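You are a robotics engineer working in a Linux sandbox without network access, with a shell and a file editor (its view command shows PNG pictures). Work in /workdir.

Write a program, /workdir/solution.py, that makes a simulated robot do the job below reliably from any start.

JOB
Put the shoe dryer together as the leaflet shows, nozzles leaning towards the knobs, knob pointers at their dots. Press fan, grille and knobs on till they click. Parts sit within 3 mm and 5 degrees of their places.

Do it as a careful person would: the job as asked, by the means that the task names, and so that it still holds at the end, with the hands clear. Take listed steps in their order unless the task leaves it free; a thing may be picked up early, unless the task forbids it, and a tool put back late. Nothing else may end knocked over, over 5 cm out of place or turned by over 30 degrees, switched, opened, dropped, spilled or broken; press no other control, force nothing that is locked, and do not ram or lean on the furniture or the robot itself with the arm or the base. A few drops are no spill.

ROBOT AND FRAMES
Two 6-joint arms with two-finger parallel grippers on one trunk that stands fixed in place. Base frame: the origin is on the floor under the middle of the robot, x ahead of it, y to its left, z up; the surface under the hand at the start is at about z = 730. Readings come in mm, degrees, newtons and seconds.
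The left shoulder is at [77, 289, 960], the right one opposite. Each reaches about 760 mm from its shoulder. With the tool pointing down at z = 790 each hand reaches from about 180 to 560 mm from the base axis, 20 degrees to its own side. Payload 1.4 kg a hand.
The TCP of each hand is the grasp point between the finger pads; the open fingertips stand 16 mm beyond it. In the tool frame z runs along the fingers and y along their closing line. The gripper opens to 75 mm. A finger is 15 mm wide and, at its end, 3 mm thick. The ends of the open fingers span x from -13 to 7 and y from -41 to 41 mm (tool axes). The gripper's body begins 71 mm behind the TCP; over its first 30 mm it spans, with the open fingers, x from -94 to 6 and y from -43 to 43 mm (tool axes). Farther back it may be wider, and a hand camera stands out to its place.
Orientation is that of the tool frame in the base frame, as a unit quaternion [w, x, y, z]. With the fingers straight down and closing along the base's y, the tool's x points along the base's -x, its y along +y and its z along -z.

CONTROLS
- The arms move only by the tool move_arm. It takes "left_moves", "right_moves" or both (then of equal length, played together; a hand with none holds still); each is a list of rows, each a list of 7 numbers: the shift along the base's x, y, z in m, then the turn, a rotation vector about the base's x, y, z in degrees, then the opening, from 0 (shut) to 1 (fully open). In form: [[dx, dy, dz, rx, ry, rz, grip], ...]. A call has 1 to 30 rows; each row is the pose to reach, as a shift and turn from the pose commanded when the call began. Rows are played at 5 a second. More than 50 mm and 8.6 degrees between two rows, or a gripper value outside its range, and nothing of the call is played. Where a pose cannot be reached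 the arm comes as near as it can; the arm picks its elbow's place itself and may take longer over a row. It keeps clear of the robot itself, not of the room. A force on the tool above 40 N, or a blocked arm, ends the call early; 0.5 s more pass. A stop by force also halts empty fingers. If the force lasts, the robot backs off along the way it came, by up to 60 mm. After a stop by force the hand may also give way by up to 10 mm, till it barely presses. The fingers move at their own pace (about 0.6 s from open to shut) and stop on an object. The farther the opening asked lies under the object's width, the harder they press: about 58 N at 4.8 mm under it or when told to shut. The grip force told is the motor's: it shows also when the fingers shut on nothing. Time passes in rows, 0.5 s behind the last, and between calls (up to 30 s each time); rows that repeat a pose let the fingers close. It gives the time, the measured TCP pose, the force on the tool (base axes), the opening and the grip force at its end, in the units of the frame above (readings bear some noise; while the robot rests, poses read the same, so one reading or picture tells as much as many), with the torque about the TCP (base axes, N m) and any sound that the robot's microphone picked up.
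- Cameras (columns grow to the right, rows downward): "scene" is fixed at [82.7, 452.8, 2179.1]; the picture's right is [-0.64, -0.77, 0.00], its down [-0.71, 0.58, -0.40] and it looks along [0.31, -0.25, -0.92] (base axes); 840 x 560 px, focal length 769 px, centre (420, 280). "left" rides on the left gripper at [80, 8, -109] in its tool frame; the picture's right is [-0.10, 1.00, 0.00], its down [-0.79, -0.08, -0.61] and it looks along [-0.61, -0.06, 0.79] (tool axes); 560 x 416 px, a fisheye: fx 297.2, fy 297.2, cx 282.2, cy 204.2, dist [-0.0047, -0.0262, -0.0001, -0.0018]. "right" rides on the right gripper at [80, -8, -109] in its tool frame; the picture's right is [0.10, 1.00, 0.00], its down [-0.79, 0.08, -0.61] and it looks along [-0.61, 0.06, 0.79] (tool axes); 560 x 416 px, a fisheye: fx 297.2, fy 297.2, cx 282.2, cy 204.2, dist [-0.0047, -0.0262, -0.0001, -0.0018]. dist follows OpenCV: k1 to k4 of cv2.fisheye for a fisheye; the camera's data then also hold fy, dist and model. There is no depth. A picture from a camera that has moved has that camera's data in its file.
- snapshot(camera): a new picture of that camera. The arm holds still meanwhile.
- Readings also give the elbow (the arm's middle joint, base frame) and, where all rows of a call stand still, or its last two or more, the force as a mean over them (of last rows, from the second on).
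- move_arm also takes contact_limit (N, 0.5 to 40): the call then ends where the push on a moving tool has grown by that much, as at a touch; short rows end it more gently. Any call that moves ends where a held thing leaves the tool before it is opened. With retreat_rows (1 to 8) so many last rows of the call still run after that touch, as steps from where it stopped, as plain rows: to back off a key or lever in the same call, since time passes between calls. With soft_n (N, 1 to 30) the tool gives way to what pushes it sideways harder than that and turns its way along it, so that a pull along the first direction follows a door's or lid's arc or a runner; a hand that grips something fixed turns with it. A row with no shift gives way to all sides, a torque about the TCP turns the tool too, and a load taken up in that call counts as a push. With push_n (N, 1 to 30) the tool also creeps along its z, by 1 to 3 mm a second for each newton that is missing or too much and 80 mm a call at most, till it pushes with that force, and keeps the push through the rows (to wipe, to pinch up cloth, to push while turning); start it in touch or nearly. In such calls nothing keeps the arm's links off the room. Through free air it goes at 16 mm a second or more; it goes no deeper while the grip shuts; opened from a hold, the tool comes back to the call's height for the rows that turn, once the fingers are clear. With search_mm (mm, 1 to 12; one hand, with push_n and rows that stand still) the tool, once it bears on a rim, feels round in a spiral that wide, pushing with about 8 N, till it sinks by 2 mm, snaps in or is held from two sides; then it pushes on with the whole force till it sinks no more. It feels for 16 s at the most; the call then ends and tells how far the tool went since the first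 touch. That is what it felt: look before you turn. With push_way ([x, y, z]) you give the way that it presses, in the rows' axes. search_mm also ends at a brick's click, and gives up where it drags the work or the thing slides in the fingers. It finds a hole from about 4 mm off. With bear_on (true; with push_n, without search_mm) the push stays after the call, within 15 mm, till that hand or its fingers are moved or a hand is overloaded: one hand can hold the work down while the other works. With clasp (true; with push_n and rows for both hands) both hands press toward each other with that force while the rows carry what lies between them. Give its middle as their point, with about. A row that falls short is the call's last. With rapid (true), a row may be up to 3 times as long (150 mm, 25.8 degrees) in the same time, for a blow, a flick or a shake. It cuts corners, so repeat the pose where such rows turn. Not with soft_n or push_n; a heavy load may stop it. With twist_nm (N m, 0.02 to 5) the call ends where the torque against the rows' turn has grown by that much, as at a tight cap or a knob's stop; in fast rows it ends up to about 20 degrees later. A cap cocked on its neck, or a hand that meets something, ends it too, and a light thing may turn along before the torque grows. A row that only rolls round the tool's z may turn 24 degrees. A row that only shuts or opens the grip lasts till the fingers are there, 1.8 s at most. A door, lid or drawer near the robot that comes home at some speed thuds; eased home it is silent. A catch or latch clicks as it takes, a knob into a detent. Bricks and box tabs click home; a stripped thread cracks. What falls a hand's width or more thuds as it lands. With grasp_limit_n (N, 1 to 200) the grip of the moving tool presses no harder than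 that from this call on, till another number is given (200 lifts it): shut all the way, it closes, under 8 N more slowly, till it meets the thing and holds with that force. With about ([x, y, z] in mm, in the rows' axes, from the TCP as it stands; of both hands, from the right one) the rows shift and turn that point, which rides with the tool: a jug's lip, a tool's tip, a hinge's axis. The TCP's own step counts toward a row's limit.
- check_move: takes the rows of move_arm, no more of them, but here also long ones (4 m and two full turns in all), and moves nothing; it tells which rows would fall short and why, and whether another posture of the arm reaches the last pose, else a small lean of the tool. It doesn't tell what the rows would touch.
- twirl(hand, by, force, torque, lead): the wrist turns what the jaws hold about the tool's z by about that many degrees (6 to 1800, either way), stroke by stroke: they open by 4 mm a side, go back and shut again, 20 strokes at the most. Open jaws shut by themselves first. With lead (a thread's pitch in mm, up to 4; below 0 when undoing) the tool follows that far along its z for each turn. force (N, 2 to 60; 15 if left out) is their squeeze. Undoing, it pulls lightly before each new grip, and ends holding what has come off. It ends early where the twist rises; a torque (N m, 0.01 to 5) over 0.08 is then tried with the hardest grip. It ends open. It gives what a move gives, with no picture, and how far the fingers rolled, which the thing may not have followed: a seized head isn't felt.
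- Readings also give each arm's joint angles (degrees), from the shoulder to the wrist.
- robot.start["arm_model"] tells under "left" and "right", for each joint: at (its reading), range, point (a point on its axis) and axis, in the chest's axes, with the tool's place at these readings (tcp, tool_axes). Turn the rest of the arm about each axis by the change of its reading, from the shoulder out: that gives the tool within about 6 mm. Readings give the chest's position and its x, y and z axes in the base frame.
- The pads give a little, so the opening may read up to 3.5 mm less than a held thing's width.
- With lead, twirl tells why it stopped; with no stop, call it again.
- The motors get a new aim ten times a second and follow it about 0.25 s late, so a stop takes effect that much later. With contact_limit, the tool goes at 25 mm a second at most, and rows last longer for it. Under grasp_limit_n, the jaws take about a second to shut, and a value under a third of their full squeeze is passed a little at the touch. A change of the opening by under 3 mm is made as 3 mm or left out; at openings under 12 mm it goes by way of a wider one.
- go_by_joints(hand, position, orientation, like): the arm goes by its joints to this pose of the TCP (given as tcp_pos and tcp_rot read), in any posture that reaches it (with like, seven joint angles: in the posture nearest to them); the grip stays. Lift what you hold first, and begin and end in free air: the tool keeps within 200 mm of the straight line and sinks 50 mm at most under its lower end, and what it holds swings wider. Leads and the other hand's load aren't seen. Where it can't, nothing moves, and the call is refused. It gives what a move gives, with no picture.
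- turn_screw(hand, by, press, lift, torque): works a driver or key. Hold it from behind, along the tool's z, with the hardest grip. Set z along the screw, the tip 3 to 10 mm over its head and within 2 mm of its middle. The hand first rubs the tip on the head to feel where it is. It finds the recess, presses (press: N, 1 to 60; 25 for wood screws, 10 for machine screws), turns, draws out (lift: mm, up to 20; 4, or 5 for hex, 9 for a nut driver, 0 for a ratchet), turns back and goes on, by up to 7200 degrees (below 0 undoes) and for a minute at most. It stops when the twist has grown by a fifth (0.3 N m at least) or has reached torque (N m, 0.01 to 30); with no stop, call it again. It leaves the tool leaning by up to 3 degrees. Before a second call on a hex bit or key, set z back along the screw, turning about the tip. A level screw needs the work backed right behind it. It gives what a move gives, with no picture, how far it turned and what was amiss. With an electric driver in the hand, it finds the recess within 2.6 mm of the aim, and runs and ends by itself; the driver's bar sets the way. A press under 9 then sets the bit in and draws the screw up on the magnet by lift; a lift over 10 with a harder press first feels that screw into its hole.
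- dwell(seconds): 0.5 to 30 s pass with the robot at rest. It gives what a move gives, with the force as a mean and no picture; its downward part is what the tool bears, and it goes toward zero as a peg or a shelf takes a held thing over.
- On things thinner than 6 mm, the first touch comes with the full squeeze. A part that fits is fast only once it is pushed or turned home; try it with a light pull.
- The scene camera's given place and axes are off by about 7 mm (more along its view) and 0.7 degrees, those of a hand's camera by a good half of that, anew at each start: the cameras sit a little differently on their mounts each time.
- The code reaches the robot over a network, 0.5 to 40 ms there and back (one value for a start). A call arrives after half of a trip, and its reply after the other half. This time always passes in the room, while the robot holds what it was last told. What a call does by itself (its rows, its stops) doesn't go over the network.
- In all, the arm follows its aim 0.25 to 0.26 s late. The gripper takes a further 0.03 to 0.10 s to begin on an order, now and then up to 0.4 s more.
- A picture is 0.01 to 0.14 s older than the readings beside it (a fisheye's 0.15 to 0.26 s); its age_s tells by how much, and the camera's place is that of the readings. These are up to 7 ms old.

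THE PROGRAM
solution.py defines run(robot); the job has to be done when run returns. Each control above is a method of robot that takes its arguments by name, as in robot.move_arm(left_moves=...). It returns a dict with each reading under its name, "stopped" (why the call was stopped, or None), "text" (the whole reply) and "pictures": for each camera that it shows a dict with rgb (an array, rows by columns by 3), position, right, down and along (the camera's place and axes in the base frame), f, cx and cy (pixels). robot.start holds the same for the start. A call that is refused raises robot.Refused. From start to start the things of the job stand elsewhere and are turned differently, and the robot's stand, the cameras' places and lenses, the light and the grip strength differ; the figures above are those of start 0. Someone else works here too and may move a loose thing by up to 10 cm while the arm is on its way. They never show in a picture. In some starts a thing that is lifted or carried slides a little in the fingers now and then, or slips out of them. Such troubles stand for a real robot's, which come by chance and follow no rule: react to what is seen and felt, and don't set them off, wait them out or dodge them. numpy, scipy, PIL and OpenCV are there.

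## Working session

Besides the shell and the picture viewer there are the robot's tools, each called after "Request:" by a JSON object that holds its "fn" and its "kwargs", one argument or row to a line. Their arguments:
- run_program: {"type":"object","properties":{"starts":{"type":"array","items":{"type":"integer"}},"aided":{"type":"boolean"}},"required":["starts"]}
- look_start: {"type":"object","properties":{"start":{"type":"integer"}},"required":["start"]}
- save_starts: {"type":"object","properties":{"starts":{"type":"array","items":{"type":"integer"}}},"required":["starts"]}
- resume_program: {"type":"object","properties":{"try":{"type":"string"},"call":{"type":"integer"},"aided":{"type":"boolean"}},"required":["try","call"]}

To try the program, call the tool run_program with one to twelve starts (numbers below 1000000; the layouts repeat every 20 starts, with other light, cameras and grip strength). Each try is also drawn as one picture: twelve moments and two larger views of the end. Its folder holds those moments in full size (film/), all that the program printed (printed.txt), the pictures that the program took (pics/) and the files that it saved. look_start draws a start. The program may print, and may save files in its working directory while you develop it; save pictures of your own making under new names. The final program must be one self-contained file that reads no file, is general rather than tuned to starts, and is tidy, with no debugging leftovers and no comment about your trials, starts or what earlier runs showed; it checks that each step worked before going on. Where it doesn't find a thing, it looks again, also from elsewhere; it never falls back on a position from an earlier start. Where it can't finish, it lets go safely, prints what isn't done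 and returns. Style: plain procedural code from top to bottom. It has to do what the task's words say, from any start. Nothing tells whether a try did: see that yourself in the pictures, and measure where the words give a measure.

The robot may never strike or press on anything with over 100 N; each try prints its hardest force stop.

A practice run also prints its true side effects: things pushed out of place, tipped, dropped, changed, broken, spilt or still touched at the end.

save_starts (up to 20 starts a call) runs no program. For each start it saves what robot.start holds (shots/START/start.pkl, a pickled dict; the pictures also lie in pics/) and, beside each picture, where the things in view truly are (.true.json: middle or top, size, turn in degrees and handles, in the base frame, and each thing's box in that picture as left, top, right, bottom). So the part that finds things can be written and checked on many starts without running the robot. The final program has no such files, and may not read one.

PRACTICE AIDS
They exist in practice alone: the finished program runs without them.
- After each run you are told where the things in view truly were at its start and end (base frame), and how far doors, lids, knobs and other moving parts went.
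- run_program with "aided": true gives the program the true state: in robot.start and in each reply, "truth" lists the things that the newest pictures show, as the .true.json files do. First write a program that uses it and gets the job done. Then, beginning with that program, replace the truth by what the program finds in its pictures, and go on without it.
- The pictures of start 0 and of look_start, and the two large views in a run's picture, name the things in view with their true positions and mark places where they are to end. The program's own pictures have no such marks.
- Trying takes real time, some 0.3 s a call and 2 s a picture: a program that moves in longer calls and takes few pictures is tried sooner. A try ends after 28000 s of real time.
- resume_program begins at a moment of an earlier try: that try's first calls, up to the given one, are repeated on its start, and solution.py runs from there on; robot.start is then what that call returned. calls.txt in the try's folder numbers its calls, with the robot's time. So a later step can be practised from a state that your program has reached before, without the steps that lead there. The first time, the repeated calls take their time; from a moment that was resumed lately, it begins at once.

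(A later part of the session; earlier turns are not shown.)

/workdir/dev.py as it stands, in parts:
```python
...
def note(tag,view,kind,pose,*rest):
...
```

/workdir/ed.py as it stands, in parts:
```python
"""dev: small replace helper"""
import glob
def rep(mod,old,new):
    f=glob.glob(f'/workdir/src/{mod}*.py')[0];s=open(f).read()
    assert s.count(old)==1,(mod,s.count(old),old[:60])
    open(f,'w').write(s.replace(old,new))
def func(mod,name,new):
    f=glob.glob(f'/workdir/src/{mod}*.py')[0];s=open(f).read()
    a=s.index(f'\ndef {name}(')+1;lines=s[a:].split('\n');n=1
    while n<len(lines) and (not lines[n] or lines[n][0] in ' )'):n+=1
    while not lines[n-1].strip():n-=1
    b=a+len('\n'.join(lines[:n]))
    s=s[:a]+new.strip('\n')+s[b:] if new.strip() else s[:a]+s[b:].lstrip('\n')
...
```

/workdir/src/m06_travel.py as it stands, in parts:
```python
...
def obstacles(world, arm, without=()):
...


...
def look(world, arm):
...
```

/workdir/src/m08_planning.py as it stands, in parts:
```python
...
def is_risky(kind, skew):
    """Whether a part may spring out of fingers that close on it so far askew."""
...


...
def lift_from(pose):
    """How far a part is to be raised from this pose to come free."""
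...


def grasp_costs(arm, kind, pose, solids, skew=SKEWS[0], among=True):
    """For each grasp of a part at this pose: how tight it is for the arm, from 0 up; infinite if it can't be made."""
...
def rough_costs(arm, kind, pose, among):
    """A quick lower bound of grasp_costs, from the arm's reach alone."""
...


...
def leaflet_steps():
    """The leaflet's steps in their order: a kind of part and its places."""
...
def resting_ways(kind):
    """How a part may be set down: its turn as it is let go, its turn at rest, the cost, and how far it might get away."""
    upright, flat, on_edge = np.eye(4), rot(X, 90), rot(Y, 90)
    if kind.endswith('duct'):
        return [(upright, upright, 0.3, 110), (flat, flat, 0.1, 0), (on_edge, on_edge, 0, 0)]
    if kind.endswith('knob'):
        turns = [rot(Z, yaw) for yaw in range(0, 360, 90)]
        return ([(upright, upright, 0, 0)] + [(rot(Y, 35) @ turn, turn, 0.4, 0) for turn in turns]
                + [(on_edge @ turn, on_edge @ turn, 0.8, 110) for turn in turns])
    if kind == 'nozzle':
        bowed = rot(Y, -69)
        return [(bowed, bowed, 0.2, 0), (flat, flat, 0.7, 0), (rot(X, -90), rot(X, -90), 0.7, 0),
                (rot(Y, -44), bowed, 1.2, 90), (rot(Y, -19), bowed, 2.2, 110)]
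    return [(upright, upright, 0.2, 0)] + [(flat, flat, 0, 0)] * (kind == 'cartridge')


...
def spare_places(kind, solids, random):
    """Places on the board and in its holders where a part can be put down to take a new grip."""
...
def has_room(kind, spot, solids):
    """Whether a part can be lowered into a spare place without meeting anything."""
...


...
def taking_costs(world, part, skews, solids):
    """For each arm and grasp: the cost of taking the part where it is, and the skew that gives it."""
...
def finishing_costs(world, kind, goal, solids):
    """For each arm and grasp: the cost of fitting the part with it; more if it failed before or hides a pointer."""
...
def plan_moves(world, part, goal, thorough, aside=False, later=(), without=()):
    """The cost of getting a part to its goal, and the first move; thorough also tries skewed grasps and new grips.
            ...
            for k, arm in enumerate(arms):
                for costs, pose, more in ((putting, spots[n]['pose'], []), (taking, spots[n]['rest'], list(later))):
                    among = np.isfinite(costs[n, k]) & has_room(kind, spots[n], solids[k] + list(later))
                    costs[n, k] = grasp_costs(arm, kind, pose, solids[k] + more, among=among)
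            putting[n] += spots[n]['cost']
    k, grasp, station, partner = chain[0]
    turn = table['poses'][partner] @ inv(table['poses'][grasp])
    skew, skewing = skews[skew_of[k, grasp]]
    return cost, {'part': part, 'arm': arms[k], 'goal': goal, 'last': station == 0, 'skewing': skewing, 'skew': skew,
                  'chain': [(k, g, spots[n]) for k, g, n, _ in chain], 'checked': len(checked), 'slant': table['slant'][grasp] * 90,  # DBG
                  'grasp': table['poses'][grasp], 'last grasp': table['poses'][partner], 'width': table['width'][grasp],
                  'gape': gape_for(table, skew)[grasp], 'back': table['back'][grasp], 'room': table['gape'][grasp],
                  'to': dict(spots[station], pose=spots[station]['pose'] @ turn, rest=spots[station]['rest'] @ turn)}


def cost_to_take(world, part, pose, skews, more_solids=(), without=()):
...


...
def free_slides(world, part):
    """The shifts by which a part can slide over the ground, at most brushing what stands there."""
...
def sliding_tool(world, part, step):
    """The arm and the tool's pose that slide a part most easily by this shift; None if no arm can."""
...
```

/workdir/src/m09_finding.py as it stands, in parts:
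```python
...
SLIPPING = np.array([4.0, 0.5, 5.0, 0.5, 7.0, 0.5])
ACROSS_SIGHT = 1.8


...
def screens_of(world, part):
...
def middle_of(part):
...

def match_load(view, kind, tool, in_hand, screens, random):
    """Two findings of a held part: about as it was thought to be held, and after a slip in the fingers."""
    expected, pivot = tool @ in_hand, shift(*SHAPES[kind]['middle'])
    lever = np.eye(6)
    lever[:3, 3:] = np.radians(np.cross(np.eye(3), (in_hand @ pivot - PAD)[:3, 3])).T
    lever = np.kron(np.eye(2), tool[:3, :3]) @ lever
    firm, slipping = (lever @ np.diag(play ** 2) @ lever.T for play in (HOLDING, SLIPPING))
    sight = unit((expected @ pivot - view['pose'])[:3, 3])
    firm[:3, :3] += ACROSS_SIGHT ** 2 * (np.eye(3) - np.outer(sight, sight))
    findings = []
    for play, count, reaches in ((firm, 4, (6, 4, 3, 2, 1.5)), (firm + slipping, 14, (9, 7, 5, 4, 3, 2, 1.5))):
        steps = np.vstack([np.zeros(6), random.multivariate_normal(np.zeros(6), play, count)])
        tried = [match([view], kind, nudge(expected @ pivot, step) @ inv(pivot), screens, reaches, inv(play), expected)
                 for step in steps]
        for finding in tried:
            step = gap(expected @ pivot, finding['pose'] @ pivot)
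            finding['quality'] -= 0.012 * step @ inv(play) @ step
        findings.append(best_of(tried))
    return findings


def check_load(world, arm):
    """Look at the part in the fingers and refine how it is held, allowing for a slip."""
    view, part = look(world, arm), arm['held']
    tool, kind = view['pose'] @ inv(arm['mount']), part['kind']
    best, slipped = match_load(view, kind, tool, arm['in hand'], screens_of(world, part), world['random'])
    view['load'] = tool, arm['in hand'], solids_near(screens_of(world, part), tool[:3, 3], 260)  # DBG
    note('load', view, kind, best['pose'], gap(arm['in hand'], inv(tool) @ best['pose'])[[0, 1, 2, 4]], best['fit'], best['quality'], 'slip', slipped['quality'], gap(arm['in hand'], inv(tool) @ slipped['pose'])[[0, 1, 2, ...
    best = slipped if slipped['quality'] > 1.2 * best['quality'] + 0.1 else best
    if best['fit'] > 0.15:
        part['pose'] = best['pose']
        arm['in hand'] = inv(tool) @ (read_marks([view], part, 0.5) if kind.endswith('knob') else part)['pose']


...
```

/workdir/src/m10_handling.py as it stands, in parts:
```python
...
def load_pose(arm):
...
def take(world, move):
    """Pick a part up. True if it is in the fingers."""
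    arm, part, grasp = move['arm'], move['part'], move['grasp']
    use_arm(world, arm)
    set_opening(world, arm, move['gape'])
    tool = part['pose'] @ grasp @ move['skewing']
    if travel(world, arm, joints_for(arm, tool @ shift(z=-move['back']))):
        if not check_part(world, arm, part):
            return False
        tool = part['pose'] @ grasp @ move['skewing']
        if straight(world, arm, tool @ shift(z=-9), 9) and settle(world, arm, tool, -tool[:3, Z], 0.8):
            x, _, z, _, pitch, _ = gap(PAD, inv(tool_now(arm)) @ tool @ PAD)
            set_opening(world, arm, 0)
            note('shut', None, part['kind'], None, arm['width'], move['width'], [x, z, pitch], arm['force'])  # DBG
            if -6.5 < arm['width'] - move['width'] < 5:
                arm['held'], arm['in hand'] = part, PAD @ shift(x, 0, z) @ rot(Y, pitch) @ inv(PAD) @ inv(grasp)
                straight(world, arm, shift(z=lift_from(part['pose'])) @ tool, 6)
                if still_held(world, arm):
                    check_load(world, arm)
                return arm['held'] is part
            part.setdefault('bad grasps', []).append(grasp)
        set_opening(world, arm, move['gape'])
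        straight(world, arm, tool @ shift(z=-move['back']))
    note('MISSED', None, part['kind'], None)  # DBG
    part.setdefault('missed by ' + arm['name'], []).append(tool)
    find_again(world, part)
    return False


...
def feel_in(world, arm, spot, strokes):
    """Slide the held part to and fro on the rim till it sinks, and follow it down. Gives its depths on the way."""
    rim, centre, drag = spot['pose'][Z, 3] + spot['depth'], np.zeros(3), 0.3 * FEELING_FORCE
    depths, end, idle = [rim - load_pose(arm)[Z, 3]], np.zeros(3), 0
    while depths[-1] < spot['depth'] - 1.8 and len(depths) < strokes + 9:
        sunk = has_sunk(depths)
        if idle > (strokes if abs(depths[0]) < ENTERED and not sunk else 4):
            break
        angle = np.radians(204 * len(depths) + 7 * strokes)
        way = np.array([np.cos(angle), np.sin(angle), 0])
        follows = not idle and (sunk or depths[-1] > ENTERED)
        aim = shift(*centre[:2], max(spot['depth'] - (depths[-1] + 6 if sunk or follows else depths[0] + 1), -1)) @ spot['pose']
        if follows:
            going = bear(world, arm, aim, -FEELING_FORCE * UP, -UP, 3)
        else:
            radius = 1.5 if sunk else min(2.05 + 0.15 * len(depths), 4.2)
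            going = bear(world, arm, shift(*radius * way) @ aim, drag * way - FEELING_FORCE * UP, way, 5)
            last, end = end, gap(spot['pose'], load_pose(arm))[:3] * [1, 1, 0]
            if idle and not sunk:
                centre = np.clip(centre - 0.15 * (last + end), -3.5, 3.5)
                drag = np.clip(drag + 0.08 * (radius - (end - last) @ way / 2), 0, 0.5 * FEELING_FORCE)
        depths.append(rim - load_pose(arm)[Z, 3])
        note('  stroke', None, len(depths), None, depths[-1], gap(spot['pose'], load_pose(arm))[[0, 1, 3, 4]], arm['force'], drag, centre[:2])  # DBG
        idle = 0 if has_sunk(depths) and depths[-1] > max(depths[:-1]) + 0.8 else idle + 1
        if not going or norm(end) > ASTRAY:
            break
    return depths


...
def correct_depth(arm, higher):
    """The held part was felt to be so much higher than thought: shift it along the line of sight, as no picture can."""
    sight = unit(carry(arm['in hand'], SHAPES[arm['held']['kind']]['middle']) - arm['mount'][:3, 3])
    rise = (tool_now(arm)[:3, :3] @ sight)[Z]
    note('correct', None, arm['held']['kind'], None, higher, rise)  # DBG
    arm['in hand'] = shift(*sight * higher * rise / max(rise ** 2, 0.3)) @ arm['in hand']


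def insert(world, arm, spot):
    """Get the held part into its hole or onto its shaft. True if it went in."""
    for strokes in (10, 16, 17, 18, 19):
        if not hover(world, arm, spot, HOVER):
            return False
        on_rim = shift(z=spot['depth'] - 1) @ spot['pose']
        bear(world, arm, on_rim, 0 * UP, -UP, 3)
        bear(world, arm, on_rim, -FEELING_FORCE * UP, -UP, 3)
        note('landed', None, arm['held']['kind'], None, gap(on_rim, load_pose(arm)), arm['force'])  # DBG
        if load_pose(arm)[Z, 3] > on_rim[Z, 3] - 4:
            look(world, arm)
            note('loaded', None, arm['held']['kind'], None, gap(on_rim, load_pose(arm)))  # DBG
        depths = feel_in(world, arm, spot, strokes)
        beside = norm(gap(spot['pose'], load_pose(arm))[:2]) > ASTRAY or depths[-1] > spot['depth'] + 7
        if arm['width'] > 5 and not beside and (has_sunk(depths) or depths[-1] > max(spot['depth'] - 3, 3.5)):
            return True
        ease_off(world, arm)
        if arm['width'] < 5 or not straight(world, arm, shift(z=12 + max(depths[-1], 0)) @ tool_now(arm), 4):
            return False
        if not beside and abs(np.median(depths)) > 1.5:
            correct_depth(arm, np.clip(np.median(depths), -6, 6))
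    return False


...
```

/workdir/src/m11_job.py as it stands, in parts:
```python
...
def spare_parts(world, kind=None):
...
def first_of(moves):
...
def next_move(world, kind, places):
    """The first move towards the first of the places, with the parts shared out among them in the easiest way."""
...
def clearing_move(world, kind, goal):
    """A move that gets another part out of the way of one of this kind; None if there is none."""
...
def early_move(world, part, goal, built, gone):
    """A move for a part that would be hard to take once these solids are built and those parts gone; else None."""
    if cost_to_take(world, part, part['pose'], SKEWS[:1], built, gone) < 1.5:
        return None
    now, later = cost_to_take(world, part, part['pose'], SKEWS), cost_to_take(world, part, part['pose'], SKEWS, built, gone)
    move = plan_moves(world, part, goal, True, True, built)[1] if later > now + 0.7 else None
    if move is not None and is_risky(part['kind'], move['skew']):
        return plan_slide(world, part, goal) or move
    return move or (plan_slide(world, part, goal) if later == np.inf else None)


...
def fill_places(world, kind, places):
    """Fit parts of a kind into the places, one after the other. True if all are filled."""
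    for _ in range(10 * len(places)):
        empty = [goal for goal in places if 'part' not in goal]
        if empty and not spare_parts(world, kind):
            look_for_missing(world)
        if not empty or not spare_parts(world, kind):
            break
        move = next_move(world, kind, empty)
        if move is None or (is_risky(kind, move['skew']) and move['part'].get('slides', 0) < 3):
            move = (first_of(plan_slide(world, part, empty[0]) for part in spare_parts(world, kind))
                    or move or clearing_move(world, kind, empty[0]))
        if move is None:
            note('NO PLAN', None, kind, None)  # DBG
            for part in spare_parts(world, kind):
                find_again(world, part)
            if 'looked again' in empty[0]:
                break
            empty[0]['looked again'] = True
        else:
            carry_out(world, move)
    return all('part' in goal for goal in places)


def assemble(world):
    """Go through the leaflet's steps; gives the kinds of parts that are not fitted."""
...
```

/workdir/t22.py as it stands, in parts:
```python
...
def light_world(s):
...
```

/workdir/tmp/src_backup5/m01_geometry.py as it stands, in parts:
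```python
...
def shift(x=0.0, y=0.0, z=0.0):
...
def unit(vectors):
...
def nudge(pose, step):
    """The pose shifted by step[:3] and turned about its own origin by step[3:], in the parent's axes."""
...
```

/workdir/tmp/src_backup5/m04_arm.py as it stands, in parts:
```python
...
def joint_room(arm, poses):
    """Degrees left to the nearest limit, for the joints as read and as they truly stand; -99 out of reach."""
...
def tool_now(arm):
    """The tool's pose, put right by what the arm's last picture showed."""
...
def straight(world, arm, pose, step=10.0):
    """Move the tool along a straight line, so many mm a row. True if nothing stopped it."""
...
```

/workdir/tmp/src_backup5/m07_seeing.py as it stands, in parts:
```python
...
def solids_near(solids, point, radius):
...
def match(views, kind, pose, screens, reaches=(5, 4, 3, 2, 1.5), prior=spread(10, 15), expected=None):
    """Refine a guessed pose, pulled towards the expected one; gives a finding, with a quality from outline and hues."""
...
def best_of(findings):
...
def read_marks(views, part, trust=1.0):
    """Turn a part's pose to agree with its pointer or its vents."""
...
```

```bash
cd /workdir; cat > tmp/e2.py <<'EOF'
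from ed import *
# 5 twist
rep('m10','''        aim = shift(*centre[:2], max(spot['depth'] - (depths[-1] + 6 if sunk or follows else depths[0] + 1), -1)) @ spot['pose']
''','''        twist = (-1) ** len(depths) * np.clip(0.5 * len(depths) - 1.5, 0, most_twist)
        twist = np.clip(gap(spot['pose'], load_pose(arm))[5], -most_twist, most_twist) if sunk or follows else twist
        height = max(spot['depth'] - (depths[-1] + 6 if sunk or follows else depths[0] + 1), -1)
        aim = shift(*centre[:2], height) @ nudge(spot['pose'], [0, 0, 0, 0, 0, twist])
''')
rep('m10','''    depths, end, idle = [rim - load_pose(arm)[Z, 3]], np.zeros(3), 0
''','''    depths, end, idle = [rim - load_pose(arm)[Z, 3]], np.zeros(3), 0
    most_twist = 0 if spot['clicks'] else np.clip(joint_room(arm, tool_now(arm)) - 1, 0, 4.5)
''')
rep('m10','''    """Slide the held part to and fro on the rim till it sinks, and follow it down. Gives its depths on the way."""''','''    """Slide and twist the held part to and fro on the rim till it sinks, and follow it down. Gives its depths."""''')
rep('m10',"gap(spot['pose'], load_pose(arm))[[0, 1, 3, 4]], arm['force'], drag","gap(spot['pose'], load_pose(arm))[[0, 1, 3, 4, 5]], arm['force'], drag")
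rep('m10',"""    arm['in hand'] = shift(*sight * higher * rise / max(rise ** 2, 0.3)) @ arm['in hand']""","""    if abs(rise) > 0.5:
        arm['in hand'] = shift(*sight * higher / rise) @ arm['in hand']""")
rep('m10',"if not beside and abs(np.median(depths)) > 1.5:","if not beside and not -1.5 < np.median(depths) < 4:")
rep('m10',"""                straight(world, arm, shift(z=lift_from(part['pose'])) @ tool, 6)
""","""                arm['play'] = HOLDING + TWISTING * min(move['skew'], 20) / 20
                straight(world, arm, shift(z=lift_from(part['pose'])) @ tool, 6)
""")
# 6 slip search
rep('m09',"ACROSS_SIGHT = 1.8","TWISTING = np.array([0, 0, 0, 2.5, 0, 2.5])\nACROSS_SIGHT = 1.8")
func('m09','match_load','''
def match_load(view, kind, tool, in_hand, play, screens, random):
    """The finding of a held part: about as it was thought to be held or, if that fits far better, after a slip."""
    expected, pivot = tool @ in_hand, shift(*SHAPES[kind]['middle'])
    lever = np.eye(6)
    lever[:3, 3:] = np.radians(np.cross(np.eye(3), (in_hand @ pivot - PAD)[:3, 3])).T
    lever = np.kron(np.eye(2), tool[:3, :3]) @ lever
    firm, slipping = (lever @ np.diag(sizes ** 2) @ lever.T for sizes in (play, SLIPPING))
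    sight = unit((expected @ pivot - view['pose'])[:3, 3])
    firm[:3, :3] += ACROSS_SIGHT ** 2 * (np.eye(3) - np.outer(sight, sight))
    best = None
    for slip, count, reaches in ((0, 4, (6, 4)), (1, 14, (9, 7, 5, 4)), (SLIP_WIDER, 30, (9, 7, 5, 4))):
        scatter = firm + slip * slipping
        steps = np.vstack([np.zeros(6), random.multivariate_normal(np.zeros(6), scatter, count)])
        tried = [match([view], kind, nudge(expected @ pivot, step) @ inv(pivot), screens, reaches + (3, 2, 1.5),
                       inv(scatter), expected) for step in steps]
        for finding in tried:
            step = gap(expected @ pivot, finding['pose'] @ pivot)
            finding['quality'] -= 0.012 * step @ inv(scatter) @ step
        if best is None or best_of(tried)['quality'] > 1.2 * best['quality'] + 0.1:
            best = dict(best_of(tried), slip=slip)
        if slip and best['fit'] > 0.4:
            break
    return best
''')
rep('m09',"ACROSS_SIGHT = 1.8","ACROSS_SIGHT = 1.8\nSLIP_WIDER = 6")
func('m09','check_load','''
def check_load(world, arm):
    """Look at the part in the fingers and refine how it is held, allowing for a slip."""
    view, part = look(world, arm), arm['held']
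    tool, kind = view['pose'] @ inv(arm['mount']), part['kind']
    best = match_load(view, kind, tool, arm['in hand'], arm['play'], screens_of(world, part), world['random'])
    view['load'] = tool, arm['in hand'], solids_near(screens_of(world, part), tool[:3, 3], 260), arm['play']  # DBG
    note('load', view, kind, best['pose'], gap(arm['in hand'], inv(tool) @ best['pose']), best['fit'], best['quality'], 'SLIPPED' * bool(best['slip']), best['slip'], view['anchored'])  # DBG
    if best['fit'] > 0.15:
        part['pose'] = best['pose']
        arm['in hand'] = inv(tool) @ (read_marks([view], part, 0.5) if kind.endswith('knob') else part)['pose']
''')
EOF
PYTHONPATH=. python3 tmp/e2.py; cat tmp/d1.txt tmp/d2.txt; grep -l "match_load" t*.py; cat dev.py; uptime
```

```text
12 [549. -59.] EARLY lo:rs28/75> EARLY SLIDE:l[-35.0 60.6] EARLY SLIDE:l[-6.4 36.2] EARLY SLIDE:l[-18.2 103.4] fa:r du:r gr:r ca:l/55 ca:l/50> ca:r he:r ti:r lo:l/105> lo:l/55 lo:r lo:l lo:l/90 sh:ls21/130> sh:l/130> sh:l/70 sh:r/55 no:r/72> no:l/61 no:r no:rs15/135> no:r/61 NO PLAN NO PLAN LEFT [(np.str_('nozzle'), array([ 168., -189.,  -21.]), 1)] 286
"""load src modules into one namespace for offline work"""
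import glob,sys,pickle,time,json
import numpy as np
np.set_printoptions(precision=2,suppress=True,linewidth=170)
for _f in sorted(glob.glob('/workdir/src/m*.py')):
    exec(compile(open(_f).read(),_f,'exec'))
def mont(ims,cols,out,scale=1,labels=None):
    ims=[cv2.resize(i,None,fx=scale,fy=scale,interpolation=cv2.INTER_CUBIC if scale>1 else cv2.INTER_AREA) if scale!=1 else i.copy() for i in ims]
    H=max(i.shape[0] for i in ims);W=max(i.shape[1] for i in ims)
    rows=(len(ims)+cols-1)//cols;M=np.zeros((rows*H,cols*W,3),np.uint8)
    for k,i in enumerate(ims):
        y,x=k//cols*H,k%cols*W;M[y:y+i.shape[0],x:x+i.shape[1]]=i
        if labels is not None: cv2.putText(M,str(labels[k]),(x+4,y+14),0,0.45,(0,255,255),1)
    cv2.imwrite(out,M)
def bgr(v):return np.ascontiguousarray(np.clip(v['rgb'],0,255).astype(np.uint8)[...,::-1])
SURVEYS={int(f.split('start')[1].split('/')[0]):f for f in sorted(glob.glob('/workdir/runs/008_*/log.pkl')+glob.glob('/workdir/runs/010_*/log.pkl')+glob.glob('/workdir/runs/*/survey.pkl'))}
def load(s):
    d=pickle.load(open(SURVEYS[s],'rb'))
    for v in d['views']:v['rgb']=v['rgb'].astype(np.float32);v['open']=v['open'].astype(np.float32)
    for a in d['arms']:
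        set_calibration(a,a['calibration']);a['drift']=np.eye(4);a['aim']=a['joints'];a['tcp seen']=[]
        a['sightings']=[q if len(q)==3 else (solve_joints(a['side'],links(a['side'],q[0])[-1]@q[1]),q[2],q[3]) for q in a['sightings']]
    o=np.mean([inv(a['stand'])[:3,3] for a in d['arms']],0);d['origin']=np.array([round((o[0]-399)/50)*50+399,round((o[1]+59)/50)*50-59,799.])
    T={}
    for f in glob.glob(f'/workdir/shots/{s%20}/pics/*.true.json'):
        for t in json.load(open(f))['things']:T[tuple(t['centre'])]=dict(t,c=np.array(t['centre'])-d['origin'])
    d['truth']=list(T.values());return d
HC=np.array([[90,120,140],[255,255,255],[190,170,190],[30,30,30],[200,200,0],[0,200,0],[0,255,255],[0,130,255],[0,0,230],[255,60,0]],np.uint8)
def hueim(v):return HC[v['hues']]*(v['open'][...,None]>0)
def prep(d):
    for v in d['views']:v['arm']=0 if any(np.allclose(v['joints'],q[0],atol=1) for q in d['arms'][0]['sightings']) else 1 if any(np.allclose(v['joints'],q[0],atol=1) for q in d['arms'][1]['sightings']) else int(np.argmin([norm(gap(tool_pose(a,v['joints'])@a['mount'],v['pose'])) for a in d['arms']]))
    for k,a in enumerate(d['arms']):
        c=np.median(np.vstack([board_colours(v) for v in d['views'] if v['arm']==k]),0);a['tint']=c/c[1]
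    for v in d['views']:label_hues(v,d['arms'][v['arm']]['tint'],[])
    d['leaflet']=find_leaflet(d['views'],np.random.default_rng(0))
    for v in d['views']:label_hues(v,d['arms'][v['arm']]['tint'],d['leaflet'])
    return d
TN={'fan grille':'grille','charcoal cartridge':'cartridge','dryer nozzle':'nozzle'}
def bbox_centre(kind,pose):
    P=SHAPES[kind]['edges'][:,:3];return carry(pose,(P.min(0)+P.max(0))/2)
def tilt_of(pose):return np.degrees(np.arccos(np.clip(pose[2,2],-1,1)))
def tile(v,kind,pose,size=130,screens=[]):
    sh=SHAPES[kind];P=edge_evidence(v,sh,pose,2,screens);uv=project(v,P[0]);al=project(v,carry(pose,sh['inside']))
    c=(al.max(0)+al.min(0))/2;w=int(min((al.max(0)-al.min(0)).max(),300)*.65)+5
    t=cv2.resize(cv2.getRectSubPix(bgr(v),(2*w,2*w),(float(np.clip(c[0],0,559)),float(np.clip(c[1],0,415)))),(size,size),interpolation=cv2.INTER_CUBIC)
    for u,ok in zip((uv-np.clip(c,0,[559,415]))*size/(2*w)+size/2-.5,P[3]):cv2.circle(t,(int(round(u[0])),int(round(u[1]))),0,(255,0,255) if ok else (0,255,255),-1)
    return t
def tile2(v,kind,pose,size=260,screens=[],reach=2):
    sh=SHAPES[kind];P=edge_evidence(v,sh,pose,reach,screens);uv=project(v,P[0]);al=project(v,carry(pose,sh['inside']))
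    c=np.clip((al.max(0)+al.min(0))/2,0,[559,415]);w=int(min((al.max(0)-al.min(0)).max(),300)*.65)+5
    t=cv2.resize(cv2.getRectSubPix(bgr(v),(2*w,2*w),(float(c[0]),float(c[1]))),(size,size),interpolation=cv2.INTER_CUBIC)
    if len(uv):
        n=unit((project(v,P[0]+0.05*unit(P[2]))-uv))
        for u,u2,ok in zip((uv-c)*size/(2*w)+size/2-.5,(uv+n*P[1][:,None]-c)*size/(2*w)+size/2-.5,P[3]):
            if ok:cv2.line(t,tuple(np.round(u).astype(int)),tuple(np.round(u2).astype(int)),(255,0,255),1)
            cv2.circle(t,tuple(np.round(u).astype(int)),0,(0,0,255) if ok else (0,255,255),-1)
    return t
def world_after_survey(robot,s):
    d=prep(load(s));F,leaf=pickle.load(open(f'/workdir/tmp/found{s}.pkl','rb'))
    w={'robot':robot,'arms':d['arms'],'parts':[],'unseen':[],'leaflet':leaf,'heard':[],'random':np.random.default_rng(0),'t0':time.time()}
    for k in SHAPES:w['parts']+=[dict(f) for f in F if f['kind']==k][:COUNTS.get(k,1)]
    if robot is not None:note_readings(w,robot.start)
    for a in w['arms']:a['aim']=a['joints']
    return w,d
LOG=[];TILES=[];CUR=[]
def fmt(x):
    if isinstance(x,(list,tuple,np.ndarray)) and len(x) and not isinstance(x[0],str):return '['+' '.join('%.1f'%v for v in np.ravel(x))+']'
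    return '%.2f'%x if isinstance(x,(float,np.floating)) else str(x)
def note(tag,view,kind,pose,*rest):
    line=f"{tag} {fmt(kind)} "+' '.join(fmt(r) for r in rest)
    if view is not None:
        if CUR and getattr(CUR[0]['robot'],'truth',None):
            o=np.mean([inv(a['stand'])[:3,3] for a in CUR[0]['arms']],0);o=np.array([round((o[0]-399)/50)*50+399,round((o[1]+59)/50)*50-59,799.])
            c=bbox_centre(kind,pose);T=[dict(t,c=np.array(t['centre'])-o) for t in CUR[0]['robot'].truth if TN.get(t['name'],t['name'])==kind]
            if T:
                t=min(T,key=lambda t:norm(t['c']-c));view['truth']=t;line+=f" ERR{fmt(c-t['c'])} tilt {tilt_of(pose):.0f}/{t['tilt']}"
        line+=f' #{len(TILES)}';TILES.append((tag,kind,pose,{k:(v.round().astype(np.uint8) if k in('rgb','open') else v) for k,v in view.items() if k not in('light','pale','arm')}))
    with open('notes.txt','a') as f:f.write(line+'\n')
def save_tiles():pickle.dump(TILES,open('tiles.pkl','wb'))
def full_view(v):return dict(v,rgb=v['rgb'].astype(np.float32),open=v['open'].astype(np.float32))
def truth_of(robot,origin,name,near):
    robot.snapshot(camera='scene')
 03:54:05 up  5:32,  0 users,  load average: 2.00, 1.64, 0.93
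```

```bash
cd /workdir; pkill -f t39.py; cat > t52.py <<'EOF'
"""dry run with timing"""
from dev import *
import dev
from t22 import light_world
import functools
s=int(sys.argv[1]);w,d=light_world(s);w['t0']=t0=time.time()
for a in w['arms']:a['held']=None
def timed(name):
    f=getattr(dev,name)
    def g(*a,**k):
        t=time.time();r=f(*a,**k)
        if time.time()-t>3:print('   ',name,round(time.time()-t),r is not None,flush=True)
        return r
    setattr(dev,name,g)
for n in('plan_slide','next_move','clearing_move','early_move'):timed(n)
def co(world,m):
    p=m['part']
    if 'step' in m:print('SLIDE',p['kind'],middle_of(p).round(),m['step'].round());p['pose']=shift(*m['step'])@p['pose'];p['slides']=p.get('slides',0)+1;return
    print(p['kind'],middle_of(p).round(),m['arm']['name'],round(m['skew']),round(m['slant']),m['last'],[round(c[2]['cost'],1) for c in m['chain']],round(time.time()-t0),flush=True)
    p['pose']=m['to']['rest']
    if m['last']:p['home']=m['goal']['part']=m['to']
    else:p['detours']=p.get('detours',0)+1
dev.carry_out=co;dev.find_again=lambda *a:None;dev.look_for_missing=lambda *a:None
dev.note=lambda tag,v,k,p,*r:print(tag) if tag in('early','NO PLAN') else None
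print(assemble(w))
EOF
timeout 240 python3 t52.py 3 > tmp/d1.txt & timeout 240 python3 t52.py 14 > tmp/d2.txt; wait; cat tmp/d1.txt tmp/d2.txt
```

```text
    early_move 3 False
fan wheel [ 170. -196.  -60.] right 0 35 True [0.0] 9
dust filter [-155. -376.  -54.] right 0 25 True [0.0] 9
grille [-131.  195.  -50.] left 0 30 True [0.0] 9
cartridge [-183.  271.  -37.] left 0 25 True [0.0] 10
cartridge [-41. 338. -37.] left 0 45 True [0.0] 10
heat knob [-171.   35.  -50.] left 0 10 True [0.0] 10
    next_move 13 True
timer knob [-208.  -56.  -58.] right 0 90 False [0.4, 0.0] 24
timer knob [-165.   30.  -49.] right 0 10 True [0.0] 24
    next_move 6 True
long duct [ -5. 477. -52.] left 0 85 False [0.1, 0.0] 33
long duct [-150.  182.  -40.] left 0 55 True [0.0] 36
    next_move 6 True
long duct [164. 317. -50.] left 14 130 False [0.0, 0.0] 42
long duct [-165. -134.  -43.] right 0 55 True [0.0] 43
long duct [145. 397. -20.] left 0 35 True [0.0] 44
    next_move 7 True
long duct [171. 184. -37.] left 0 105 False [0.0, 0.0] 50
long duct [-165.  314.  -45.] left 0 50 True [0.0] 51
short duct [-55. 231. -17.] left 0 35 True [0.0] 51
short duct [ 36. 249. -17.] left 0 65 True [0.0] 52
    next_move 8 True
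    plan_slide 9 True
SLIDE nozzle [  38. -241.  -10.] [20.  0.  0.]
    next_move 9 True
    plan_slide 29 True
SLIDE nozzle [  58. -241.  -10.] [-10.  17.   0.]
    next_move 8 True
    plan_slide 26 True
SLIDE nozzle [  48. -224.  -10.] [15. 13.  0.]
    next_move 9 True
nozzle [  63. -211.  -10.] right 41 83 False [0.7, 0.0] 151
    next_move 8 True
nozzle [ -46. -280.  -10.] right 0 72 False [0.7, 0.0] 158
    next_move 3 True
nozzle [-140. -215.  -38.] left 0 61 True [0.0] 162
    next_move 10 True
    plan_slide 16 True
SLIDE nozzle [-172.  -32.  -38.] [ 0. 20.  0.]
    next_move 8 True
    plan_slide 16 True
SLIDE nozzle [-172.  -12.  -38.] [10. 17.  0.]
    next_move 11 True
fan wheel [-199. -192.  -50.] left 0 20 True [0.0] 6
dust filter [-102. -371.  -54.] right 0 40 True [0.0] 6
grille [-162.  153.  -50.] left 0 25 True [0.0] 6
cartridge [-157.  381.  -37.] left 0 20 True [0.0] 7
cartridge [-129.   53.  -37.] right 0 35 True [0.0] 7
heat knob [-177.   61.  -50.] left 0 10 True [0.0] 7
timer knob [-129.   -9.  -50.] left 0 0 True [0.0] 8
long duct [136. 389. -19.] left 0 35 True [0.0] 15
    next_move 5 True
long duct [172. 300. -40.] left 0 115 False [0.1, 0.0] 21
long duct [-165. -118.  -40.] right 0 55 True [0.0] 22
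long duct [119. 172.  -8.] left 0 30 True [0.0] 23
    next_move 10 True
long duct [-62. 488. -57.] left 0 105 False [0.0, 0.0] 33
long duct [-164.  121.  -45.] left 0 55 True [0.0] 33
short duct [ -6. 194. -15.] left 0 30 True [0.0] 33
short duct [163. 118. -46.] left 30 110 False [0.1, 0.0] 36
short duct [-150.  163.  -41.] right 0 55 True [0.0] 36
    next_move 11 True
nozzle [ -19. -269.  -11.] left 0 72 True [0.0] 48
    next_move 4 True
nozzle [ 161. -294.  -22.] right 0 68 False [0.7, 0.0] 52
    next_move 12 True
nozzle [  40. -178.  -11.] right 0 53 False [0.7, 0.0] 64
nozzle [ -94. -201.  -38.] left 0 58 True [0.0] 66
nozzle [-172. -212.  -38.] left 0 65 True [0.0] 67
    next_move 5 False
    plan_slide 12 True
SLIDE nozzle [ 146. -144.  -22.] [-3. 20.  0.]
    next_move 4 True
    plan_slide 111 False
nozzle [ 142. -124.  -22.] right 33 6 False [0.2, 0.0] 199
nozzle [ -14. -340.   -9.] right 0 31 True [0.0] 199
[]
```

```bash
cd /workdir; cat > tmp/e3.py <<'EOF'
from ed import *
rep('m08',"(rot(Y, -44), bowed, 1.2, 90), (rot(Y, -19), bowed, 2.2, 110)]","(rot(Y, -44), bowed, 1.2, 90), (rot(Y, -20), bowed, 1.8, 110), (upright, bowed, 2.2, 110)]")
rep('m08',"return cost, {'part': part, 'arm': arms[k], 'goal': goal, 'last': station == 0, 'skewing': skewing, 'skew': skew,","return cost, {'part': part, 'arm': arms[k], 'goal': goal, 'last': station == 0, 'cost': cost, 'skewing': skewing, 'skew': skew,")
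func('m08','plan_slide','''
def plan_slide(world, part, goal, to_beat=np.inf):
    """How to slide a part, with a fingertip on its top, towards where it can be fitted at less than this cost; or None."""
    steps = free_slides(world, part)
    for skews in (SKEWS[:1], [skew for skew in SKEWS if skew[0] < 22])[:1 + np.isinf(to_beat)]:
        costs = [cost_to_take(world, part, shift(*step) @ part['pose'], skews) + norm(step) / 150 for step in steps]
        for k in np.argsort(costs)[:min(np.isfinite(costs).sum(), 8)]:
            if plan_moves(world, dict(part, pose=shift(*steps[k]) @ part['pose']), goal, True, without=[part])[0] < to_beat:
                for step in np.outer([1, 0.6, 0.35, 0.2], steps[k]):
                    way = sliding_tool(world, part, step) if norm(step) > 19 else None
                    if way is not None:
                        return {'part': part, 'arm': way[0], 'tool': way[1], 'step': step}
    return None


def safer(world, move):
    """The move or, if its grasp is a risky one, a slide that spares it."""
    if move is None or not is_risky(move['part']['kind'], move['skew']) or move['part'].get('slides', 0) > 1:
        return move
    return plan_slide(world, move['part'], move['goal'], move['cost'] - 2) or move
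''')
rep('m11','''        move = next_move(world, kind, empty)
        if move is None or (is_risky(kind, move['skew']) and move['part'].get('slides', 0) < 3):
            move = (first_of(plan_slide(world, part, empty[0]) for part in spare_parts(world, kind))
                    or move or clearing_move(world, kind, empty[0]))
''','''        move = (safer(world, next_move(world, kind, empty))
                or first_of(plan_slide(world, part, empty[0]) for part in spare_parts(world, kind))
                or clearing_move(world, kind, empty[0]))
''')
rep('m11','''    if move is not None and is_risky(part['kind'], move['skew']):
        return plan_slide(world, part, goal) or move
    return move or (''','''    return safer(world, move) or (''')
EOF
PYTHONPATH=. python3 tmp/e3.py; sed -i "s/p\['pose'\]=shift(\*m\['step'\])@p\['pose'\]$/p['pose']=shift(*m['step'])@p['pose'];p['slides']=p.get('slides',0)+1/" t39.py; (python3 t39.py 3 10 0 1 2 5 6 7 8 9 > tmp/d1.txt & python3 t39.py 12 14 4 11 13 15 16 17 18 19 > tmp/d2.txt & sleep 570; cat tmp/d1.txt tmp/d2.txt)
```

```text
3 [499.  -9.] fa:r du:r gr:l ca:l ca:l he:l ti:r/90> ti:r lo:l/85> lo:l/55 lo:ls14/130> lo:r/55 lo:l lo:l/105> lo:l/50 sh:l sh:l/65 no:rs41/86> no:l/61 no:rs33/72> no:rs14> no:rs21> no:r no:l/61 no:r   210
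10 [449.  41.] EARLY SLIDE:r[-105.0 0.0] fa:l du:r gr:l ca:l ca:l he:l ti:l lo:l/85> lo:l lo:l/60 lo:l lo:l/120> lo:r/55 sh:l/120> sh:r/65 sh:r/50 no:rs33/72 no:r no:l/90> no:r> no:rs21/72> no:l/61 no:r   167
0 [499.  -9.] EARLY SLIDE:l[-39.4 6.9] EARLY lo:ls32/135> fa:r du:r gr:l ca:l ca:l he:l ti:r lo:l lo:ls30/120> lo:r/55 lo:l lo:r/70 sh:l sh:r no:r/130> no:rs41/90> no:l/61 no:r/68 no:r no:r   126
12 [549. -59.] EARLY lo:rs28/75> EARLY SLIDE:l[-35.0 60.6] EARLY SLIDE:l[-6.4 36.2] EARLY SLIDE:l[-18.2 103.4] fa:r du:r gr:r ca:l/55 ca:l/50> ca:r he:r ti:r lo:l/105> lo:l/50 lo:r lo:l lo:l/90 sh:ls21/130> sh:l/130> sh:l/65 sh:r/55 no:r/72> no:l/61 no:r no:rs15/135> no:r/61 NO PLAN NO PLAN LEFT [(np.str_('nozzle'), array([ 168., -189.,  -21.]), 1)] 311
14 [499.  41.] fa:l du:r gr:l ca:l ca:r he:l ti:l lo:l lo:l/115> lo:r/55 lo:l lo:l/105> lo:l/55 sh:l sh:ls30/110> sh:r/55 no:l/72 no:r/68> no:r/53> no:l/58 no:l/61 SLIDE:r[-3.5 19.7] no:rs33> no:r   131
4 [449.  41.] fa:l du:r gr:l ca:l ca:l SLIDE:l[-12.2 68.9] SLIDE:l[3.5 19.7] he:ls21/110> he:l ti:l lo:l lo:ls21/115> lo:r/50 lo:l lo:l/130> lo:l/75 sh:l sh:r no:r no:r no:r no:r   113
```

```bash
cd /workdir; pkill -f "t39.py 12"; cat > t53.py <<'EOF'
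from dev import *
import dev
from t22 import light_world
w,d=light_world(12)
for a in w['arms']:a['held']=None
steps=leaflet_steps()
noz=[p for p in w['parts'] if p['kind']=='nozzle'];p=min(noz,key=lambda p:norm(middle_of(p)-[168,-189,-21]))
print(p['pose'])
for kind,places in steps:
    ps=[q for q in spare_parts(w,kind) if q is not p]
    for q,g in zip(ps,places):q['pose']=g['pose'];q['home']=g
goal=steps[-1][1][-1]
T=GRASPS['nozzle'];sol=[obstacles(w,a,[p]) for a in w['arms']]
c,sk=taking_costs(w,p,SKEWS,sol)
for k,g in zip(*np.nonzero(np.isfinite(c))):
    t=p['pose']@T['poses'][g];print(k,g,round(c[k,g],1),round(SKEWS[sk[k,g]][0]),'dir',t[:3,2],'close',t[:3,1],'cam',t[:3,0],'in part',T['poses'][g][:3,3])
f=finishing_costs(w,'nozzle',goal,sol);print('finish',np.isfinite(f).sum(1))
G=np.flatnonzero(np.isfinite(c).any(0))
sp=spare_places('nozzle',sol[0],w['random'])
from collections import Counter
cn=Counter();cr=Counter()
for s in sp:
    among=np.isin(np.arange(len(T['poses'])),G)
    r=np.isfinite(rough_costs(w['arms'][1],'nozzle',s['pose'],among)).any()
    if r:
        cr[s['cost']]+=1
        if has_room('nozzle',s,sol[1]) and np.isfinite(grasp_costs(w['arms'][1],'nozzle',s['pose'],sol[1],among=among)).any():cn[s['cost']]+=1
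print(cr,cn)
t=time.time();r=plan_moves(w,p,goal,True);print(r[0],time.time()-t)
EOF
python3 t53.py
```

```text
[[  -1.     -0.08   -0.01  160.29]
 [   0.08   -1.      0.   -189.24]
 [  -0.01    0.      1.    -68.05]
 [   0.      0.      0.      1.  ]]
1 226 0.8 0 dir [ 0.66 -0.05 -0.75] close [ 0.08  1.   -0.  ] cam [-0.75  0.05 -0.66] in part [10.87 -0.   59.74]
1 227 1.9 21 dir [ 0.66 -0.05 -0.75] close [ 0.08  1.   -0.  ] cam [-0.75  0.05 -0.66] in part [ 2.99 -0.   50.68]
1 228 0.5 0 dir [ 0.72 -0.06 -0.69] close [ 0.08  1.   -0.  ] cam [-0.69  0.05 -0.73] in part [12.07 -0.   58.6 ]
1 229 0.5 0 dir [ 0.72 -0.06 -0.69] close [ 0.08  1.   -0.  ] cam [-0.69  0.05 -0.73] in part [ 3.44 -0.   50.26]
1 230 0.6 0 dir [ 0.78 -0.06 -0.62] close [ 0.08  1.   -0.  ] cam [-0.62  0.04 -0.78] in part [13.17 -0.   57.36]
1 231 0.5 0 dir [ 0.78 -0.06 -0.62] close [ 0.08  1.   -0.  ] cam [-0.62  0.04 -0.78] in part [ 3.84 -0.   49.81]
1 232 1.1 0 dir [ 0.83 -0.07 -0.55] close [ 0.08  1.   -0.  ] cam [-0.55  0.04 -0.83] in part [14.15 -0.   56.02]
1 233 4.9 41 dir [ 0.83 -0.07 -0.55] close [ 0.08  1.   -0.  ] cam [-0.55  0.04 -0.83] in part [ 4.2  -0.   49.31]
1 522 0.7 0 dir [ 0.7  -0.06 -0.71] close [ 0.08  1.   -0.  ] cam [-0.71  0.05 -0.7 ] in part [ 5.6  -0.   71.97]
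1 523 1.2 15 dir [ 0.7  -0.06 -0.71] close [ 0.08  1.   -0.  ] cam [-0.71  0.05 -0.7 ] in part [-2.74 -0.   63.34]
1 524 0.5 0 dir [ 0.76 -0.06 -0.65] close [ 0.08  1.   -0.  ] cam [-0.65  0.05 -0.76] in part [ 6.74 -0.   70.77]
1 525 0.5 0 dir [ 0.76 -0.06 -0.65] close [ 0.08  1.   -0.  ] cam [-0.65  0.05 -0.76] in part [-2.32 -0.   62.89]
1 526 0.6 0 dir [ 0.81 -0.06 -0.58] close [ 0.08  1.   -0.  ] cam [-0.58  0.04 -0.81] in part [ 7.77 -0.   69.47]
1 527 0.5 0 dir [ 0.81 -0.06 -0.58] close [ 0.08  1.   -0.  ] cam [-0.58  0.04 -0.81] in part [-1.94 -0.   62.41]
1 528 0.7 0 dir [ 0.86 -0.07 -0.51] close [ 0.08  1.   -0.  ] cam [-0.51  0.04 -0.86] in part [ 8.69 -0.   68.09]
1 529 4.2 41 dir [ 0.86 -0.07 -0.51] close [ 0.08  1.   -0.  ] cam [-0.51  0.04 -0.86] in part [-1.6  -0.   61.91]
1 840 0.7 0 dir [ 0.75 -0.06 -0.66] close [ 0.08  1.   -0.  ] cam [-0.66  0.05 -0.75] in part [-4.08 -0.   83.01]
1 841 0.7 0 dir [ 0.75 -0.06 -0.66] close [ 0.08  1.   -0.  ] cam [-0.66  0.05 -0.75] in part [-13.    -0.    74.98]
1 842 0.6 0 dir [ 0.8  -0.06 -0.59] close [ 0.08  1.   -0.  ] cam [-0.59  0.04 -0.8 ] in part [-3.03 -0.   81.73]
1 843 0.6 0 dir [ 0.8  -0.06 -0.59] close [ 0.08  1.   -0.  ] cam [-0.59  0.04 -0.8 ] in part [-12.61  -0.    74.51]
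1 844 0.5 0 dir [ 0.85 -0.07 -0.52] close [ 0.08  1.   -0.  ] cam [-0.52  0.04 -0.85] in part [-12.26  -0.    74.01]
1 845 0.8 0 dir [ 0.89 -0.07 -0.45] close [ 0.08  1.   -0.  ] cam [-0.44  0.03 -0.9 ] in part [-11.96  -0.    73.48]
1 846 4.7 41 dir [ 0.93 -0.07 -0.37] close [ 0.08  1.   -0.  ] cam [-0.36  0.02 -0.93] in part [-0.58 -0.   77.42]
1 847 4.2 41 dir [ 0.93 -0.07 -0.37] close [ 0.08  1.   -0.  ] cam [-0.36  0.02 -0.93] in part [-11.71  -0.    72.92]
1 1294 0.9 0 dir [ 0.65 -0.05 -0.76] close [ 0.08  1.   -0.  ] cam [-0.76  0.06 -0.65] in part [12.21 -0.   43.55]
1 1295 0.6 0 dir [ 0.71 -0.06 -0.7 ] close [ 0.08  1.   -0.  ] cam [-0.7   0.05 -0.71] in part [13.44 -0.   42.44]
1 1296 1.0 0 dir [ 0.77 -0.06 -0.64] close [ 0.08  1.   -0.  ] cam [-0.63  0.05 -0.77] in part [14.55 -0.   41.21]
finish [ 64 154]
Counter({0.2: 74, 1.2: 66, 1.8: 65, 2.2: 58, 0.7: 20}) Counter({1.2: 58, 0.2: 55, 1.8: 36, 2.2: 32})
inf 2.5703799724578857
```

```bash
cd /workdir; cat >> t53.py <<'EOF'
o=dev.cheapest_chain;N=[0]
def cc(*a):
    r=o(*a);N[0]+=1
    if N[0]%10==0 or not np.isfinite(r[0]):print(N[0],r)
    return r
dev.cheapest_chain=cc
r=plan_moves(w,p,goal,True)
F=np.flatnonzero(np.isfinite(f).any(0))
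for g in F[::6]:
    t=T['poses'][g];print(g,'dir',t[:3,2],'close',t[:3,1],'cam',t[:3,0],t[:3,3])
EOF
python3 t53.py | tail -42
```

```text
1 843 0.6 0 dir [ 0.8  -0.06 -0.59] close [ 0.08  1.   -0.  ] cam [-0.59  0.04 -0.8 ] in part [-12.61  -0.    74.51]
1 844 0.5 0 dir [ 0.85 -0.07 -0.52] close [ 0.08  1.   -0.  ] cam [-0.52  0.04 -0.85] in part [-12.26  -0.    74.01]
1 845 0.8 0 dir [ 0.89 -0.07 -0.45] close [ 0.08  1.   -0.  ] cam [-0.44  0.03 -0.9 ] in part [-11.96  -0.    73.48]
1 846 4.7 41 dir [ 0.93 -0.07 -0.37] close [ 0.08  1.   -0.  ] cam [-0.36  0.02 -0.93] in part [-0.58 -0.   77.42]
1 847 4.2 41 dir [ 0.93 -0.07 -0.37] close [ 0.08  1.   -0.  ] cam [-0.36  0.02 -0.93] in part [-11.71  -0.    72.92]
1 1294 0.9 0 dir [ 0.65 -0.05 -0.76] close [ 0.08  1.   -0.  ] cam [-0.76  0.06 -0.65] in part [12.21 -0.   43.55]
1 1295 0.6 0 dir [ 0.71 -0.06 -0.7 ] close [ 0.08  1.   -0.  ] cam [-0.7   0.05 -0.71] in part [13.44 -0.   42.44]
1 1296 1.0 0 dir [ 0.77 -0.06 -0.64] close [ 0.08  1.   -0.  ] cam [-0.63  0.05 -0.77] in part [14.55 -0.   41.21]
finish [ 64 154]
Counter({0.2: 74, 1.2: 66, 1.8: 65, 2.2: 58, 0.7: 20}) Counter({1.2: 58, 0.2: 55, 1.8: 36, 2.2: 32})
inf 2.6064746379852295
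1 (np.float64(inf), [(np.int64(0), np.int64(0), np.int64(0), np.int64(0))])
73 dir [ 0.41  0.   -0.91] close [0. 1. 0.] cam [-0.91  0.   -0.41] [-9.33  0.   62.76]
79 dir [ 0.81  0.   -0.59] close [0. 1. 0.] cam [-0.59  0.   -0.81] [-16.97   0.    56.57]
85 dir [ 0.96  0.   -0.28] close [0. 1. 0.] cam [-0.28  0.   -0.96] [-8.33  0.   47.33]
91 dir [ 1.    0.   -0.02] close [0. 1. 0.] cam [-0.02  0.   -1.  ] [-8.6   0.   45.52]
277 dir [ 0.19  0.82 -0.54] close [ 0.95 -0.    0.33] cam [-0.27  0.57  0.77] [ -5.15 -15.56  55.7 ]
354 dir [ 0.52  0.   -0.86] close [0. 1. 0.] cam [-0.86  0.   -0.52] [-17.39   0.    74.59]
360 dir [ 0.72  0.   -0.69] close [0. 1. 0.] cam [-0.69  0.   -0.72] [-21.27   0.    71.5 ]
366 dir [ 0.87  0.   -0.48] close [0. 1. 0.] cam [-0.48  0.   -0.87] [-24.22   0.    67.51]
372 dir [ 0.97  0.   -0.24] close [0. 1. 0.] cam [-0.24  0.   -0.97] [-26.04   0.    62.9 ]
378 dir [1.   0.   0.02] close [0. 1. 0.] cam [ 0.02  0.   -1.  ] [-26.6    0.    57.97]
566 dir [ 0.26  0.87 -0.43] close [ 0.86 -0.    0.52] cam [-0.45  0.5   0.74] [-12.49 -16.45  66.44]
628 dir [ 0.37  0.   -0.93] close [0. 1. 0.] cam [-0.93  0.   -0.37] [-20.82   0.    76.79]
634 dir [ 0.6  0.  -0.8] close [0. 1. 0.] cam [-0.8  0.  -0.6] [-22.41   0.    75.89]
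640 dir [ 0.79  0.   -0.62] close [0. 1. 0.] cam [-0.62  0.   -0.79] [-23.72   0.    74.61]
646 dir [ 0.92  0.   -0.39] close [0. 1. 0.] cam [-0.39  0.   -0.92] [-24.64   0.    73.04]
652 dir [ 0.99  0.   -0.14] close [0. 1. 0.] cam [-0.14  0.   -0.99] [-25.13   0.    71.27]
658 dir [0.99 0.   0.12] close [0. 1. 0.] cam [ 0.12  0.   -0.99] [-25.15   0.    69.45]
710 dir [ 0.65 -0.26 -0.72] close [-0.74  0.   -0.67] cam [-0.17 -0.97  0.19] [-22.72   1.81  75.32]
716 dir [ 0.65  0.26 -0.72] close [-0.74  0.   -0.67] cam [ 0.17 -0.97 -0.19] [-22.72  -1.81  75.32]
722 dir [ 0.47  0.71 -0.53] close [-0.74  0.   -0.67] cam [ 0.47 -0.71 -0.53] [-21.51  -4.95  73.98]
728 dir [ 0.28  0.91 -0.31] close [-0.74  0.   -0.67] cam [ 0.61 -0.42 -0.67] [-20.18  -6.34  72.5 ]
881 dir [ 0.33  0.87 -0.37] close [ 0.74 -0.    0.67] cam [-0.58  0.5   0.64] [-24.56 -16.45  77.36]
887 dir [ 0.51  0.64 -0.57] close [ 0.74 -0.    0.67] cam [-0.43  0.77  0.48] [-21.79  -4.5   74.28]
893 dir [ 0.66  0.17 -0.73] close [ 0.74 -0.    0.67] cam [-0.12  0.98  0.13] [-22.81  -1.22  75.42]
901 dir [ 0.58 -0.5  -0.64] close [ 0.74 -0.    0.67] cam [ 0.33  0.87 -0.37] [-22.26   3.5   74.81]
997 dir [ 0.97  0.   -0.26] close [0. 1. 0.] cam [-0.26  0.   -0.97] [-18.35   0.    12.92]
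1003 dir [1.   0.   0.09] close [0. 1. 0.] cam [ 0.09  0.   -1.  ] [-6.97  0.    7.39]
1198 dir [1. 0. 0.] close [0. 1. 0.] cam [ 0.  0. -1.] [-19.   0.  29.]
1492 dir [ 0.    0.94 -0.34] close [ 1. -0.  0.] cam [0.   0.34 0.94] [-0.   -6.58 10.39]
1498 dir [ 0.    0.82 -0.57] close [ 1. -0.  0.] cam [0.   0.57 0.82] [-0.   -5.73 12.02]
```

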